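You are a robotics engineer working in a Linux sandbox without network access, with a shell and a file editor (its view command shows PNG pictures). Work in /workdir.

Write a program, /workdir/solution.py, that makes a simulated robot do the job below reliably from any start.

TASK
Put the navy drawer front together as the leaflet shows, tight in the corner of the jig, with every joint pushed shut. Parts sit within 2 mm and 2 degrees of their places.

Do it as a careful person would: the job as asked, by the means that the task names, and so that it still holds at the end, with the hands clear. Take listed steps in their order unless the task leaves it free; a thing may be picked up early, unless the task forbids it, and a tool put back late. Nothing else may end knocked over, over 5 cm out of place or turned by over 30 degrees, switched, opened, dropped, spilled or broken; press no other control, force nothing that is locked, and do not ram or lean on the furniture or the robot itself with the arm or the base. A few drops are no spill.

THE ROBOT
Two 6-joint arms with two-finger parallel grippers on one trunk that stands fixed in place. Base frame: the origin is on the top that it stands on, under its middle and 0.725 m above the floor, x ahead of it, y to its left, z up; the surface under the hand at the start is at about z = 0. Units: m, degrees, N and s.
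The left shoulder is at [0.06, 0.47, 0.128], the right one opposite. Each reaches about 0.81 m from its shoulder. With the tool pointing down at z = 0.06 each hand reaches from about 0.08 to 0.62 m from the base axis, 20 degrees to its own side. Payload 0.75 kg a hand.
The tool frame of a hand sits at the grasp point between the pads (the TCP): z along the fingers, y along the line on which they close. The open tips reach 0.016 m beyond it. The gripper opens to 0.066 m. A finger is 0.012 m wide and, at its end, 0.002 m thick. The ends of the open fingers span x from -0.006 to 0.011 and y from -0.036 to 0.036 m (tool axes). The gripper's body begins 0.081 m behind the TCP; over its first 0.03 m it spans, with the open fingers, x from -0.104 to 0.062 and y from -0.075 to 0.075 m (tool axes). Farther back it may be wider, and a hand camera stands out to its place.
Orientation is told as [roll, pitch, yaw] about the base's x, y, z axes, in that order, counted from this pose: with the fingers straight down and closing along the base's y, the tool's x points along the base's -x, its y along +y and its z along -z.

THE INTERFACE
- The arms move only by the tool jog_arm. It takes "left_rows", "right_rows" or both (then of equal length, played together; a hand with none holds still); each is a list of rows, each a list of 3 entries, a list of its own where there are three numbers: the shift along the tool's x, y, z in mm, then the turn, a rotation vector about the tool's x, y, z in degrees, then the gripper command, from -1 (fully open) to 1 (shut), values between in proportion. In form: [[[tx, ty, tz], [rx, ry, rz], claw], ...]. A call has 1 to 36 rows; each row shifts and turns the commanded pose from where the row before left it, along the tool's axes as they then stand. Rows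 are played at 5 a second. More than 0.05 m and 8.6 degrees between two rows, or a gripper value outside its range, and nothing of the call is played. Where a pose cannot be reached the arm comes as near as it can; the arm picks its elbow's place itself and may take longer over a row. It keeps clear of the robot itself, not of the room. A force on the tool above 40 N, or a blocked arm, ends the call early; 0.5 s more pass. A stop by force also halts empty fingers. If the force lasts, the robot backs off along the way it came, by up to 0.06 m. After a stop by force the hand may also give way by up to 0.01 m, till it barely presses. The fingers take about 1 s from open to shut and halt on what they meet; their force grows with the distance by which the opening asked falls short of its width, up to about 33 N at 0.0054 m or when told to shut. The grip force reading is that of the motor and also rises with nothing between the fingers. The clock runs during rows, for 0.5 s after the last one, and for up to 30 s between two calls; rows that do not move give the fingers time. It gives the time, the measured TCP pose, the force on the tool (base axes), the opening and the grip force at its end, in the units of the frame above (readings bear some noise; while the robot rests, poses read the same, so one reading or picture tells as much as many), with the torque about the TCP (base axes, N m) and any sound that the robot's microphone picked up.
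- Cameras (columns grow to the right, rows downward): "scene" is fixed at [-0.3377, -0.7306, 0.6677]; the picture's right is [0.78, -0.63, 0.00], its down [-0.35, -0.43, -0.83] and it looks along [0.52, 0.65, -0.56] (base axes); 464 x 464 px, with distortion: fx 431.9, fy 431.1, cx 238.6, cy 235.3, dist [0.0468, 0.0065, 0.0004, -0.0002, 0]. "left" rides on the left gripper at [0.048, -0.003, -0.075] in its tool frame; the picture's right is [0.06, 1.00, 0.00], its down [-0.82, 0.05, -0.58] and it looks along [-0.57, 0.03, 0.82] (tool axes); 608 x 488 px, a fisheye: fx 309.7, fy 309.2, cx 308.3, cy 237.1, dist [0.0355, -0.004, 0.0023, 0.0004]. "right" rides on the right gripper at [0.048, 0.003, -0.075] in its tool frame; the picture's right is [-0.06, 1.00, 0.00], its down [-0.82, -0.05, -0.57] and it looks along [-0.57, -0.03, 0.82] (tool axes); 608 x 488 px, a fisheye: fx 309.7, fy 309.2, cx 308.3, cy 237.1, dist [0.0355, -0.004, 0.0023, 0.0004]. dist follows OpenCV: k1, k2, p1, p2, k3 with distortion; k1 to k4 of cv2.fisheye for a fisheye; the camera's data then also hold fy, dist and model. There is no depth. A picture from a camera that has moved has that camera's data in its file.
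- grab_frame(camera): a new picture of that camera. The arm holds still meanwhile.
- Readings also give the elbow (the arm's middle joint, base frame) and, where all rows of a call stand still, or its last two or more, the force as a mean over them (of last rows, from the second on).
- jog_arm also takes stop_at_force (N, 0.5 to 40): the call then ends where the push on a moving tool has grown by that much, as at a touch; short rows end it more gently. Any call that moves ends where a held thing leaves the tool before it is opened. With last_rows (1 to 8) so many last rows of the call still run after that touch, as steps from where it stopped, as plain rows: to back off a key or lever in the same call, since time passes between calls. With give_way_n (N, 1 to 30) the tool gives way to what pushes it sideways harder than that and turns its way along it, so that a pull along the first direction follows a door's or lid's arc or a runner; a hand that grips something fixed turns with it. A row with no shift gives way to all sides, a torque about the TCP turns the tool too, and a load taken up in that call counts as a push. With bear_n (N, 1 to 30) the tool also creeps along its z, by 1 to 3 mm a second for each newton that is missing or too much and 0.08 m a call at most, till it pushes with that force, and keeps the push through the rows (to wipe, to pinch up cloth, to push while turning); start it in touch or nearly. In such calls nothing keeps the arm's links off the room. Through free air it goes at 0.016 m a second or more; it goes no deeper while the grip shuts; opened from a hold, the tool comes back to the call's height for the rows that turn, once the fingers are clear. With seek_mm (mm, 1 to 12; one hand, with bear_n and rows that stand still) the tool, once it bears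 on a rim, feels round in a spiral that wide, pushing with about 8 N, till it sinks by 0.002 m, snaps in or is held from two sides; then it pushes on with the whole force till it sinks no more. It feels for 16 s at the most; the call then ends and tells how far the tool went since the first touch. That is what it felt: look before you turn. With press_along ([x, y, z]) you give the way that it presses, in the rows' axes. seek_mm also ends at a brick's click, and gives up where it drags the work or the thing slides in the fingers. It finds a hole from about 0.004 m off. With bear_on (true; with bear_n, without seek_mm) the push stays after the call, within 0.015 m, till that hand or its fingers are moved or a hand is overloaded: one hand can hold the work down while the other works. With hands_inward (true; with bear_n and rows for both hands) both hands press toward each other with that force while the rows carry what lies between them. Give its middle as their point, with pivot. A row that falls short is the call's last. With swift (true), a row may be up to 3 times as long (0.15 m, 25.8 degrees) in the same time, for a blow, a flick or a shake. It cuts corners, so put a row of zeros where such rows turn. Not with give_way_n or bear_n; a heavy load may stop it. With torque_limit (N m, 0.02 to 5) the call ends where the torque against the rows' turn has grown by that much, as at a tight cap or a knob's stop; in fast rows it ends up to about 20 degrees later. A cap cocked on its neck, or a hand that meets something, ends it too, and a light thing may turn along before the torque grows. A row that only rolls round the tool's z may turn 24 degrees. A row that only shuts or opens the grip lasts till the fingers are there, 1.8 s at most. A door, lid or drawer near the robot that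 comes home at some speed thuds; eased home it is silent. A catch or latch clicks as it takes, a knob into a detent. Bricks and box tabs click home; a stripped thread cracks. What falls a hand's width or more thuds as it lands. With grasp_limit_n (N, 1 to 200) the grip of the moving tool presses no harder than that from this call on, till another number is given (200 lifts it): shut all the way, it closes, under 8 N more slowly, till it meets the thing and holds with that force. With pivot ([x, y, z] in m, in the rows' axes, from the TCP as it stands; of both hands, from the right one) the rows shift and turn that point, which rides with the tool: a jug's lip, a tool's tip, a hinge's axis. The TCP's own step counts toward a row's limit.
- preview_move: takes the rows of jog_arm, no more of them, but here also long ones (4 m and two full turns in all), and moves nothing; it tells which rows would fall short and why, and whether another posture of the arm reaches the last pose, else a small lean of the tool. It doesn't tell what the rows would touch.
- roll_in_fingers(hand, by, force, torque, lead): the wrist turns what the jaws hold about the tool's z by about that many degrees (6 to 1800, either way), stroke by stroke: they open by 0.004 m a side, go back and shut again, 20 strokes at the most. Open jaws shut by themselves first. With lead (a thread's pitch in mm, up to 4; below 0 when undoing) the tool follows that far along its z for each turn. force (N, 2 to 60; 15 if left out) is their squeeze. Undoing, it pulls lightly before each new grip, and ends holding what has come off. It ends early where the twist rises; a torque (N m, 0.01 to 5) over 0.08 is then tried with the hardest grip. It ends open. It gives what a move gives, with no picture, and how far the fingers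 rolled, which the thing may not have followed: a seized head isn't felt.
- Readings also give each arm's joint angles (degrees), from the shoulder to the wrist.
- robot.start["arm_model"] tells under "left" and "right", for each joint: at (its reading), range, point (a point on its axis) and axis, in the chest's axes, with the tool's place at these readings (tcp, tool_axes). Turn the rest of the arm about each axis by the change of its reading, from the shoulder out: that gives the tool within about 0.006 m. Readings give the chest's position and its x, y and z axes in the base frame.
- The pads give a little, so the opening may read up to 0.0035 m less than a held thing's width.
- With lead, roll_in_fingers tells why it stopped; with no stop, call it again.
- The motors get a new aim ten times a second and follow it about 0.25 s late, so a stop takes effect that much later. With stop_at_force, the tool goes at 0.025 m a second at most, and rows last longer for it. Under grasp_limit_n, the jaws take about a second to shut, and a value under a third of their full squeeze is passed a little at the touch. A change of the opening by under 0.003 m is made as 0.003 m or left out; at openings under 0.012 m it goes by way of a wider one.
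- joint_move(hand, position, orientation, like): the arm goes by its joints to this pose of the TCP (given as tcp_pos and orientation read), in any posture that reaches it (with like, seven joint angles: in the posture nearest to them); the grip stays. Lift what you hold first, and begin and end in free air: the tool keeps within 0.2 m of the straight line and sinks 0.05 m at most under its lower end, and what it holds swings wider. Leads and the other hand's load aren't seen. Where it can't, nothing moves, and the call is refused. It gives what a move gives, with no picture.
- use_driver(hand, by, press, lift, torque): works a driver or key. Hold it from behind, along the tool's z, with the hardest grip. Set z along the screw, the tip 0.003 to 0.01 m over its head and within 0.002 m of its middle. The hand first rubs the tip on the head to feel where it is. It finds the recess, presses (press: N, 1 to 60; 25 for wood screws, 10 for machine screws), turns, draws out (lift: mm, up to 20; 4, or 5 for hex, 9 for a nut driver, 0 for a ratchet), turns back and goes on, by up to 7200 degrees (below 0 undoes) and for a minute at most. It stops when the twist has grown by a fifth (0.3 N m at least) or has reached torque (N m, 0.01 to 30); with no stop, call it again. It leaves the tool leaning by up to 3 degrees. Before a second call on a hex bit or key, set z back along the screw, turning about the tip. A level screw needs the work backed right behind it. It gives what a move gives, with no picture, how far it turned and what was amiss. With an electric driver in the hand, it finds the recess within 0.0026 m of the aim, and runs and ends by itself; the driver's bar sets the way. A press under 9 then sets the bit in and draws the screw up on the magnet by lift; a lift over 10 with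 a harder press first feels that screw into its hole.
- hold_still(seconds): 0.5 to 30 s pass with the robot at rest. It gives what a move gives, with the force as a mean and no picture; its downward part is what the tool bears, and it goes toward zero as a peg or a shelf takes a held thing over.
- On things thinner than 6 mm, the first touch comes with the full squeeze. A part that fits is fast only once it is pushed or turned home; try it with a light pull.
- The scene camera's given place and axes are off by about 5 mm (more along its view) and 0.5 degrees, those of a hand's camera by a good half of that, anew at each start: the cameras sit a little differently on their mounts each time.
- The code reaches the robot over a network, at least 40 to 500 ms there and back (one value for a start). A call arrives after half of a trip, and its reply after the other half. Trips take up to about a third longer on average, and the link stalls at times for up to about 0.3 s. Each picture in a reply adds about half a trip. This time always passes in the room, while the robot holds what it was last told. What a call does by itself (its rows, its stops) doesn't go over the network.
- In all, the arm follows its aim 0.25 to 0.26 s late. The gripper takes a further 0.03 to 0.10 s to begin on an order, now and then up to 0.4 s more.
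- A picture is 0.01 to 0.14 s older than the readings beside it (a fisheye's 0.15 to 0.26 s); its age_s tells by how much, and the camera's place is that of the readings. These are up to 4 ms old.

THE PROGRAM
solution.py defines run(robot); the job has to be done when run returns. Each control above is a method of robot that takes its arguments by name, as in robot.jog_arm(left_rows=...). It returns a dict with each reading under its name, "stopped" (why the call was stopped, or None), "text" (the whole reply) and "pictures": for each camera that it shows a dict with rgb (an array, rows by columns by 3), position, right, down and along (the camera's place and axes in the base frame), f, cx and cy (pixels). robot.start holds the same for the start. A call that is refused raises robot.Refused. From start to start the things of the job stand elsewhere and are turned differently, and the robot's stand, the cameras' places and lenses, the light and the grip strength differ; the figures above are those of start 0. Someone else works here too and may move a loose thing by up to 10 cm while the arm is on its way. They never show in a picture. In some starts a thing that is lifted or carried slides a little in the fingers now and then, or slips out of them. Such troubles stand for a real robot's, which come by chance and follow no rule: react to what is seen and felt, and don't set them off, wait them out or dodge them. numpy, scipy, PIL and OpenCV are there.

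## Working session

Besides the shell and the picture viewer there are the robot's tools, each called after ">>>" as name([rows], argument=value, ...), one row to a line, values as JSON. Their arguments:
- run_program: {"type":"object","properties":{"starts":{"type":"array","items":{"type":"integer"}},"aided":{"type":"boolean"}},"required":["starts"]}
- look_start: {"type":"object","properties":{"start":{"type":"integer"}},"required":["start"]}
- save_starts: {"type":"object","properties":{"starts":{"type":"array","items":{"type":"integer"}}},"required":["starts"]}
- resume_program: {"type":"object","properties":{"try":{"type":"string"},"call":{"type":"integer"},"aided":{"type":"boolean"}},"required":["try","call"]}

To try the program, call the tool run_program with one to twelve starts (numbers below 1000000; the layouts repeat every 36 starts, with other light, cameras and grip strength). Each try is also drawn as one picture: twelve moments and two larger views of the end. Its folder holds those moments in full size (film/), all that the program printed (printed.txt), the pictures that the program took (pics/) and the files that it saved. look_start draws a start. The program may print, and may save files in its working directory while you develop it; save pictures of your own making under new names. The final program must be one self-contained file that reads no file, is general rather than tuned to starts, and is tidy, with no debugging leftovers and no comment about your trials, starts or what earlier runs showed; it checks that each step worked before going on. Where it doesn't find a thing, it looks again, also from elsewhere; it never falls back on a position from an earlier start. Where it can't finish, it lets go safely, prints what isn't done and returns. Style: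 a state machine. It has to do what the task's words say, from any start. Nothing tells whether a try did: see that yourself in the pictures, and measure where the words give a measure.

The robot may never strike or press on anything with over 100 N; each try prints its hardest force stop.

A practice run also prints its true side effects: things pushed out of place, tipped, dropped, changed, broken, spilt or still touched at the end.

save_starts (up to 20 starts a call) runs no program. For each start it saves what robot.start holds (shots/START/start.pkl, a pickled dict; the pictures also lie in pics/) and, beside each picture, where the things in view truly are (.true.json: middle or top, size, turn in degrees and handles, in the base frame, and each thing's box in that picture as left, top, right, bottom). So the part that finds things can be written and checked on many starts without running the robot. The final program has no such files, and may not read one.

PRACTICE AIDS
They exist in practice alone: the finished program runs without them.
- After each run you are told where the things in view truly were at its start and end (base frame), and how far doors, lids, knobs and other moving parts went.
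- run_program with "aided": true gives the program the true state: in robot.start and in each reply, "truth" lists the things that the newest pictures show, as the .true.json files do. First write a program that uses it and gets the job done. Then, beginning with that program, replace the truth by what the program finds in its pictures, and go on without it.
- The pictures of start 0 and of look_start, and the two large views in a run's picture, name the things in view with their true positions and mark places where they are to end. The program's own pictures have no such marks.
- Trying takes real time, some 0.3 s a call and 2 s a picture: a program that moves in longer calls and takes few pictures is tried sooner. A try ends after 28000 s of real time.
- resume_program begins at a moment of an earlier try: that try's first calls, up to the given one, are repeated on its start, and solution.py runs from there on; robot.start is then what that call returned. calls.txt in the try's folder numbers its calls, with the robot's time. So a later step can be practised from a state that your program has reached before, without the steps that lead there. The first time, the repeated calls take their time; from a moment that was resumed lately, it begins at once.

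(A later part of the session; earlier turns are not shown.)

```bash
cd /workdir; cut -c1-200 runs/010_start13/log.txt | head -75
```

```text
left far 0 [ 2.3  0.9  1.1  0.2  0.5 -0.1] lag [-0.2  0.6 -0.4 -0.2 -0.4  0. ] F [-3.6  3.7  0.2] [0.9 0.1 0.7] tau [0.2 0.5 1.7 0.2 1.1 0.1]
left far 1 [ 6.4 -0.5  2.2 -0.2  0.3 -0.1] lag [-0.3  0.7 -0.4 -0.6 -0.5 -0.1] F [-4.9  5.2  0.3] [-0.2 -0.6  0.7] tau [0.3 0.5 2.2 0.3 1.3 0.1]
left far 2 [ 6.4 -0.7  2.1  0.   0.6 -0.3] lag [-0.7  0.9 -0.7 -0.8 -0.7 -0.2] F [-7.4  7.6  2.6] [ 0.2 -0.9  2.1] tau [ 0.4 -0.3  2.7  0.4  2.   0.2]
left far 3 [ 6.5 -1.   1.8  0.2  1.  -0.2] lag [-1.   1.  -0.9 -1.  -1.1 -0.4] F [-11.   10.3   4.3] [ 1.4 -0.3  2.8] tau [ 0.9 -0.6  3.7  0.7  2.9  0.3]
left far 4 [ 6.4 -1.4  1.3  0.5  1.4 -0.3] lag [-1.3  1.  -1.1 -1.2 -1.5 -0.6] F [-14.4  12.1   6.4] [ 2.5 -0.3  4.3] tau [ 1.5 -1.2  4.3  1.   3.7  0.4]
left far 5 [ 6.6 -1.9  0.8  0.8  1.8 -0.3] lag [-1.7  1.1 -1.2 -1.4 -1.9 -0.8] F [-17.1  15.7   8.2] [ 1.9 -0.9  4.8] tau [ 1.4 -1.7  5.2  1.1  4.5  0.4]
left far 6 [ 6.8 -2.2  0.9  1.1  2.1 -0.2] lag [-2.1  1.2 -1.3 -1.4 -2.3 -1.1] F [-21.8  15.8   9.2] [ 2.4 -0.6  6.4] tau [ 3.1 -1.9  5.8  1.8  5.1  0.6]
left far 7 [ 7.  -2.3  0.7  1.4  2.6 -0.1] lag [-2.3  1.2 -1.4 -1.7 -2.9 -1.4] F [-25.1  20.6  12.4] [ 4.8 -1.2  8.3] tau [ 2.7 -2.7  6.9  1.7  6.4  0.8]
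left far 8 [ 6.9 -2.5  0.6  1.9  3.1 -0.2] lag [-2.7  1.2 -1.4 -1.8 -3.6 -1.5] F [-29.   24.5  12. ] [-0.7 -1.   6.5] tau [ 3.2 -2.4  8.3  2.2  7.   0.7]
  seen [ 6.9 -2.6  0.8  1.8  3.  -0.3]
  back [-0.6  0.7 -1.7  0.2  0.5  0. ]
left left 0 [ 0.1  2.4  0.7 -0.1 -0.3 -0.4] lag [-0.5 -0.4  0.6  0.1  0.  -0.3] F [ 2.5 -5.2 -2.2] [0.6 0.7 1.1] tau [ 0.4  0.4 -1.5  0.2 -1.1  0.1]
left left 1 [-0.   5.   0.7 -0.3 -0.1  0. ] lag [-0.5 -0.6  0.9  0.1 -0.1 -0.5] F [ 3.2 -5.6 -1.2] [-0.2 -0.4  0.1] tau [ 0.4 -0.2 -2.1  0.  -1.3  0. ]
left left 2 [-0.8  5.9  0.8 -1.  -0.6 -0.1] lag [-0.9 -0.4  0.7 -0.3  0.8 -0.8] F [ 3.3 -9.5 -1.6] [0.2 0.8 1.8] tau [ 1.1 -0.3 -3.1  0.5 -1.9  0.2]
left left 3 [-1.1  6.   0.9 -1.3 -0.7 -0.1] lag [-1.2 -0.7  1.2 -0.4  1.1 -1.1] F [  5.5 -13.2  -6.1] [ 0.5 -1.4  3.3] tau [ 1.2  0.9 -3.8  0.5 -2.9  0.3]
left left 4 [-1.4  6.   1.4 -1.9 -1.1 -0.2] lag [-1.6 -0.7  1.3 -0.5  1.6 -1.4] F [  8.2 -18.4  -8.4] [ 0.4 -2.3  5.2] tau [ 1.4  1.1 -5.4  0.7 -4.2  0.5]
left left 5 [-1.8  6.1  1.9 -2.8 -1.4 -0.2] lag [-1.8 -0.5  1.3 -0.8  2.4 -1.6] F [  6.1 -19.9 -11. ] [-3.3 -4.9  6.4] tau [ 2.2  1.6 -5.3  1.2 -4.7  0.7]
left left 6 [-2.3  6.4  2.8 -3.2 -1.4 -0.2] lag [-2.1 -0.6  1.7 -1.1  2.4 -1.6] F [ 10.3 -25.8  -7.5] [-0.4 -1.4  7.7] tau [ 2.2  0.1 -8.3  1.2 -5.6  0.8]
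left left 7 [-2.5  6.6  3.  -3.7 -1.7 -0.3] lag [-2.5 -0.7  2.  -1.2  2.8 -1.9] F [  9.9 -29.4 -14.4] [-0.7 -4.6  9.3] tau [ 3.   2.2 -7.9  1.6 -6.4  1. ]
  seen [-1.8  7.3  3.2 -3.7 -1.6 -0.2]
  back [-0.9 -0.4  2.1 -0.3 -0.5 -0.2]
left down 0 [-0.6 -1.3 -4.2 -0.4  0.1 -0.2] lag [ 0.2  0.6  0.4 -0.4  0.3 -0.1] F [ 0.8 -1.9  6. ] [2.4 1.2 1.6] tau [-0.1 -2.6 -2.1 -0.1 -0.2  0.1]
left down 1 [-0.7 -1.3 -4.1 -0.4 -0.  -0.2] lag [ 0.1  1.   0.6 -0.4 -0.3  0.6] F [-1.  -1.2 14.4] [6.3 2.  1.1] tau [ 0.5 -5.7 -3.5 -0.2  0.3 -0. ]
left down 2 [-0.7 -1.2 -4.  -0.6 -0.2 -0.2] lag [-0.4  1.6  0.6 -0.3 -0.6  0.5] F [-4.7  4.  19.7] [9.7 3.8 1.5] tau [ 0.8 -7.  -2.3 -0.   1.8 -0.1]
left down 3 [-0.5 -1.1 -3.9 -0.8 -0.3  0.2] lag [-0.4  2.1  0.7 -0.3 -1.1  0.2] F [-7.2  9.7 23.4] [7.  2.6 2.4] tau [ 0.5 -8.3 -1.4 -0.   2.7  0.1]
left down 4 [-0.8 -1.1 -3.7 -1.2 -0.6  0. ] lag [-0.4  2.8  0.4 -0.2 -1.   0.1] F [-6.1  6.9 29.9] [13.   4.6  3. ] tau [  0.6 -10.8  -3.7  -0.3   2.6   0. ]
  seen [-0.5 -1.  -3.6 -1.1 -0.7  0. ]
  back [-0.4 -1.8 -1.6 -0.4 -0.1 -0.2]
left down 0 [ 1.3 -0.5 -3.9  0.2 -0.1  0.1] lag [ 0.3  0.3 -0.   0.2 -0.5  0.2] F [-2.5  6.7  0.7] [ 0.3 -0.1 -0.7] tau [-0.4  0.4  2.2 -0.1  1.4 -0.1]
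left down 1 [ 1.3 -0.7 -4.   0.  -0.1  0.1] lag [ 0.3  0.4  1.1  0.2 -0.8 -0.4] F [ 2.9 -3.5  9.1] [0.5 4.  0.3] tau [-0.4 -4.2 -3.4 -0.1 -0.4 -0. ]
left down 2 [ 1.4 -1.5 -4.2 -0.3 -0.1 -0.5] lag [ 0.4  1.1  1.2  0.3 -1.   0.3] F [ 0.5  1.5 13.9] [-0.1  5.3 -0.7] tau [-0.4 -5.8 -2.7 -0.1  0.8 -0.2]
left down 3 [ 1.3 -1.3 -4.1 -0.4 -0.4 -0.2] lag [ 0.4  1.7  1.2  0.4 -1.4  0.5] F [ 1.   1.7 20.7] [ 1.2  9.3 -2.5] tau [-0.5 -8.4 -4.1 -0.1  1.3 -0.4]
left down 4 [ 1.2 -1.1 -4.  -0.4 -0.5  0.1] lag [ 0.3  2.1  1.3  0.4 -1.9  0.3] F [-0.5  4.3 27.3] [ 1.2 11.  -2. ] tau [ -0.5 -11.   -4.6  -0.1   2.1  -0.4]
  seen [ 1.5 -0.3 -4.  -0.4 -0.4  0.1]
  back [-0.4 -0.7 -1.6  0.1 -0.3  0. ]
right far 0 [ 5.7 -0.1  2.   0.2 -0.2 -0.1] lag [-0.2  0.7 -0.5  0.3 -0.1 -0.4] F [-5.3 -7.9  0.3] [ 0.8 -0.7 -0.1] tau [-0.2  0.7  2.9  0.   1.8  0. ]
right far 1 [ 6.   0.7  1.6  0.2 -0.1  0.2] lag [-0.6  0.9 -0.9  0.2  0.3 -0.5] F [-7.2 -7.9  2.1] [ 0.7 -0.7 -0.5] tau [ 0.5 -0.1  2.7  0.3  2.   0.1]
right far 2 [5.8 2.  1.3 0.1 0.2 0.1] lag [-1.   0.9 -0.9 -0.  -0.  -0.8] F [-9.1 -8.4  4.1] [ 0.5 -0.3 -0.3] tau [ 1.2 -0.9  2.6  0.5  2.3  0. ]
right far 3 [ 6.   2.6  1.5 -0.1  0.5  0.1] lag [-1.3  1.  -1.  -0.6 -0.5 -1. ] F [-13.1  -9.8   4.1] [-0.9 -0.5 -3. ] tau [ 2.2 -0.5  3.8  1.   3.   0.3]
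right far 4 [ 6.   2.8  1.3 -0.4  1.   0.1] lag [-1.6  1.1 -1.1 -0.9 -1.  -1.2] F [-15.8 -12.9   4.8] [ 2.4 -0.6 -3.1] tau [ 2.3 -0.8  4.6  1.3  3.6  0.3]
right far 5 [ 6.   3.3  1.2 -0.9  1.4  0.2] lag [-2.   1.1 -1.  -1.  -1.8 -1.3] F [-19.6 -15.6   8.4] [ 3.6 -0.6 -3.8] tau [ 3.  -2.2  4.8  1.6  4.3  0.4]
right far 6 [ 6.1  3.9  1.1 -1.2  1.8  0.3] lag [-2.3  1.1 -1.1 -1.3 -2.2 -1.4] F [-21.2 -17.3   9.3] [-3.3 -1.  -7.2] tau [ 2.9 -1.9  5.8  1.4  5.4  0.7]
right far 7 [ 6.2  4.3  1.1 -1.3  2.1  0.4] lag [-2.7  1.3 -1.3 -1.4 -2.5 -1.6] F [-22.6 -16.5  11.8] [-4.6 -0.7 -8.8] tau [ 3.5 -3.1  5.2  1.7  5.5  0.8]
  STOP 103 stopped in row 9 (right hand): the force on the tool passed its limit at 40 N (the readings are from after the stop); the commanded pose is now the measured one
  TEXT 103 ['stops so far: 1, the hardest at 40 N', 'stopped in row 9 (right hand): the force on the tool passed its limit at 40 N (the readings are from after the stop); the commanded pose is now the
right far 8 [ 6.   4.8  1.  -1.7  2.7  0.5] lag [0. 0. 0. 0. 0. 0.] F [1.6 2.7 0.8] [-0.7  0.3  0.1] tau [ 0.1 -0.6 -1.1  0.  -0.6 -0. ]
  seen [ 6.5  5.1  0.8 -1.7  2.6  0.5]
  TEXT 105 ['stops so far: 1, the hardest at 40 N']
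  back [ 1.4 -0.4 -1.5  0.1  0.1 -0. ]
skip left
  TEXT 106 ['stops so far: 1, the hardest at 40 N']
  TEXT 107 ['stops so far: 1, the hardest at 40 N']
  TEXT 108 ['stops so far: 1, the hardest at 40 N']
  TEXT 110 ['stops so far: 1, the hardest at 40 N']
right down 0 [ 0.5  2.  -4.3  0.3 -0.3  0. ] lag [0.2 0.3 0.7 0.  0.2 0.1] F [0.9 0.6 3.8] [-1.   0.3  0.5] tau [-0.2 -1.7 -1.3 -0.2 -0.1 -0.1]
  TEXT 111 ['stops so far: 1, the hardest at 40 N']
right down 1 [ 0.5  2.  -4.4  0.4 -0.3  0. ] lag [-0.4  0.8  0.8  0.4 -0.2 -0.5] F [ 0.1  3.3 11.9] [-5.3  1.5 -1. ] tau [ 0.5 -5.2 -3.8 -0.  -0.2  0. ]
  TEXT 112 ['stops so far: 1, the hardest at 40 N']
right down 2 [ 0.6  2.  -4.4  0.4 -0.3  0. ] lag [-0.4  1.1  1.1  0.4 -0.8 -0.4] F [-2.1 -1.1 18.1] [-8.6  2.2 -1.3] tau [ 0.5 -7.2 -3.5 -0.1  1.   0. ]
  TEXT 113 ['stops so far: 1, the hardest at 40 N']
right down 3 [ 0.6  1.9 -4.4  0.7 -0.3 -0.1] lag [-0.3  1.7  1.   0.3 -1.   0.4] F [-1.1 -4.  21.3] [-10.4   2.9   0.5] tau [-0.3 -8.2 -3.4 -0.6  1.6 -0.2]
  TEXT 114 ['stops so far: 1, the hardest at 40 N']
right down 4 [ 0.9  1.9 -4.3  0.9 -0.6 -0.8] lag [-0.4  2.2  1.1 -0.1 -1.4 -0.3] F [-4.2 -5.3 28. ] [-14.    4.   -2.9] tau [  0.3 -10.7  -4.   -0.2   2.4   0.1]
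  seen [ 1.1  1.9 -4.3  0.8 -0.5 -0.7]
  TEXT 116 ['stops so far: 1, the hardest at 40 N']
  back [ 0.5  0.8 -1.1  0.1 -0.2 -0.3]
  TEXT 117 ['stops so far: 1, the hardest at 40 N']
  TEXT 118 ['stops so far: 1, the hardest at 40 N']
  TEXT 119 ['stops so far: 1, the hardest at 40 N']
  TEXT 121 ['stops so far: 1, the hardest at 40 N']
right down 0 [ 0.1  0.4 -1.9  0.3 -0.3  0.2] lag [-0.3  0.8  0.3 -0.1  0.  -0.2] F [-0.7  0.8  1.9] [-0.9  0.8 -0.5] tau [ 0.4 -0.8 -0.5  0.2  0.   0.1]
  TEXT 122 ['stops so far: 1, the hardest at 40 N']
right down 1 [ 0.1  0.8 -4.4  0.5 -0.4 -0. ] lag [-0.4  1.   0.3  0.4  0.1 -0.4] F [-1.5 -2.7  6.3] [-0.5  1.3  1.2] tau [ 0.2 -2.5 -0.6  0.1  0.6 -0.1]
  TEXT 123 ['stops so far: 1, the hardest at 40 N']
right down 2 [ 0.1  0.7 -4.6  0.6 -0.3 -0.1] lag [-0.3  1.4  0.4  0.3 -0.4 -0.4] F [ 0.4 -1.6 14.1] [-3.6  5.4  2.2] tau [-0.3 -5.7 -3.1  0.3  0.4 -0.1]
```

```bash
cd /workdir; cat > dev/t19.py <<'E'
import re,numpy as np
np.set_printoptions(precision=1,suppress=True,linewidth=200)
for s in(13,12):
  rows=[]
  for l in open(f'runs/010_start{s}/log.txt'):
    m=re.match(r'(\w+) (\w+) (\d+) \[.*?\] lag \[(.*?)\] F .* tau \[(.*?)\]',l)
    if m:
        lag,tau=np.array(m[4].split(),float),np.array(m[5].split(),float)
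        if int(m[3])>=2 and lag.any(): rows.append((m[1],lag,tau))
  for h in('left','right'):
    R=[r for r in rows if r[0]==h]
    if not R: continue
    L=np.radians([r[1] for r in R]);T=np.array([r[2] for r in R])
    print(s,h,len(R),'K',-(L*T).sum(0)/(L*L).sum(0),-(T*T).sum(0)/(L*T).sum(0),'corr',np.array([np.corrcoef(L[:,j],T[:,j])[0,1] for j in range(6)])*100)
E
python3 dev/t19.py
```

```text
13 left 19 K [ 65.7 200.5 237.9  59.  120.8  27.2] [ 67.4 237.  250.   64.6 125.7  29.3] corr [-97.  -87.6 -97.8 -90.9 -98.1 -94.2]
13 right 13 K [ 76.7 205.  238.2  69.3 127.5  19.7] [ 79.7 230.3 255.4  81.2 143.7  25.4] corr [-97.3 -85.6 -96.7 -89.3 -78.4 -87.5]
12 left 20 K [ 70.8 199.5 200.2  41.7 127.4  27.5] [ 77.6 239.3 248.3  70.1 197.5  36.6] corr [-94.3 -82.2 -95.1 -81.1 -79.4 -87.2]
12 right 4 K [ 66.6 128.6 256.3  73.6 158.   17.9] [ 72.1 139.9 258.2  74.  160.6  20. ] corr [-98.2 -99.1 -99.8 -98.7 -97.3 -52.2]
```

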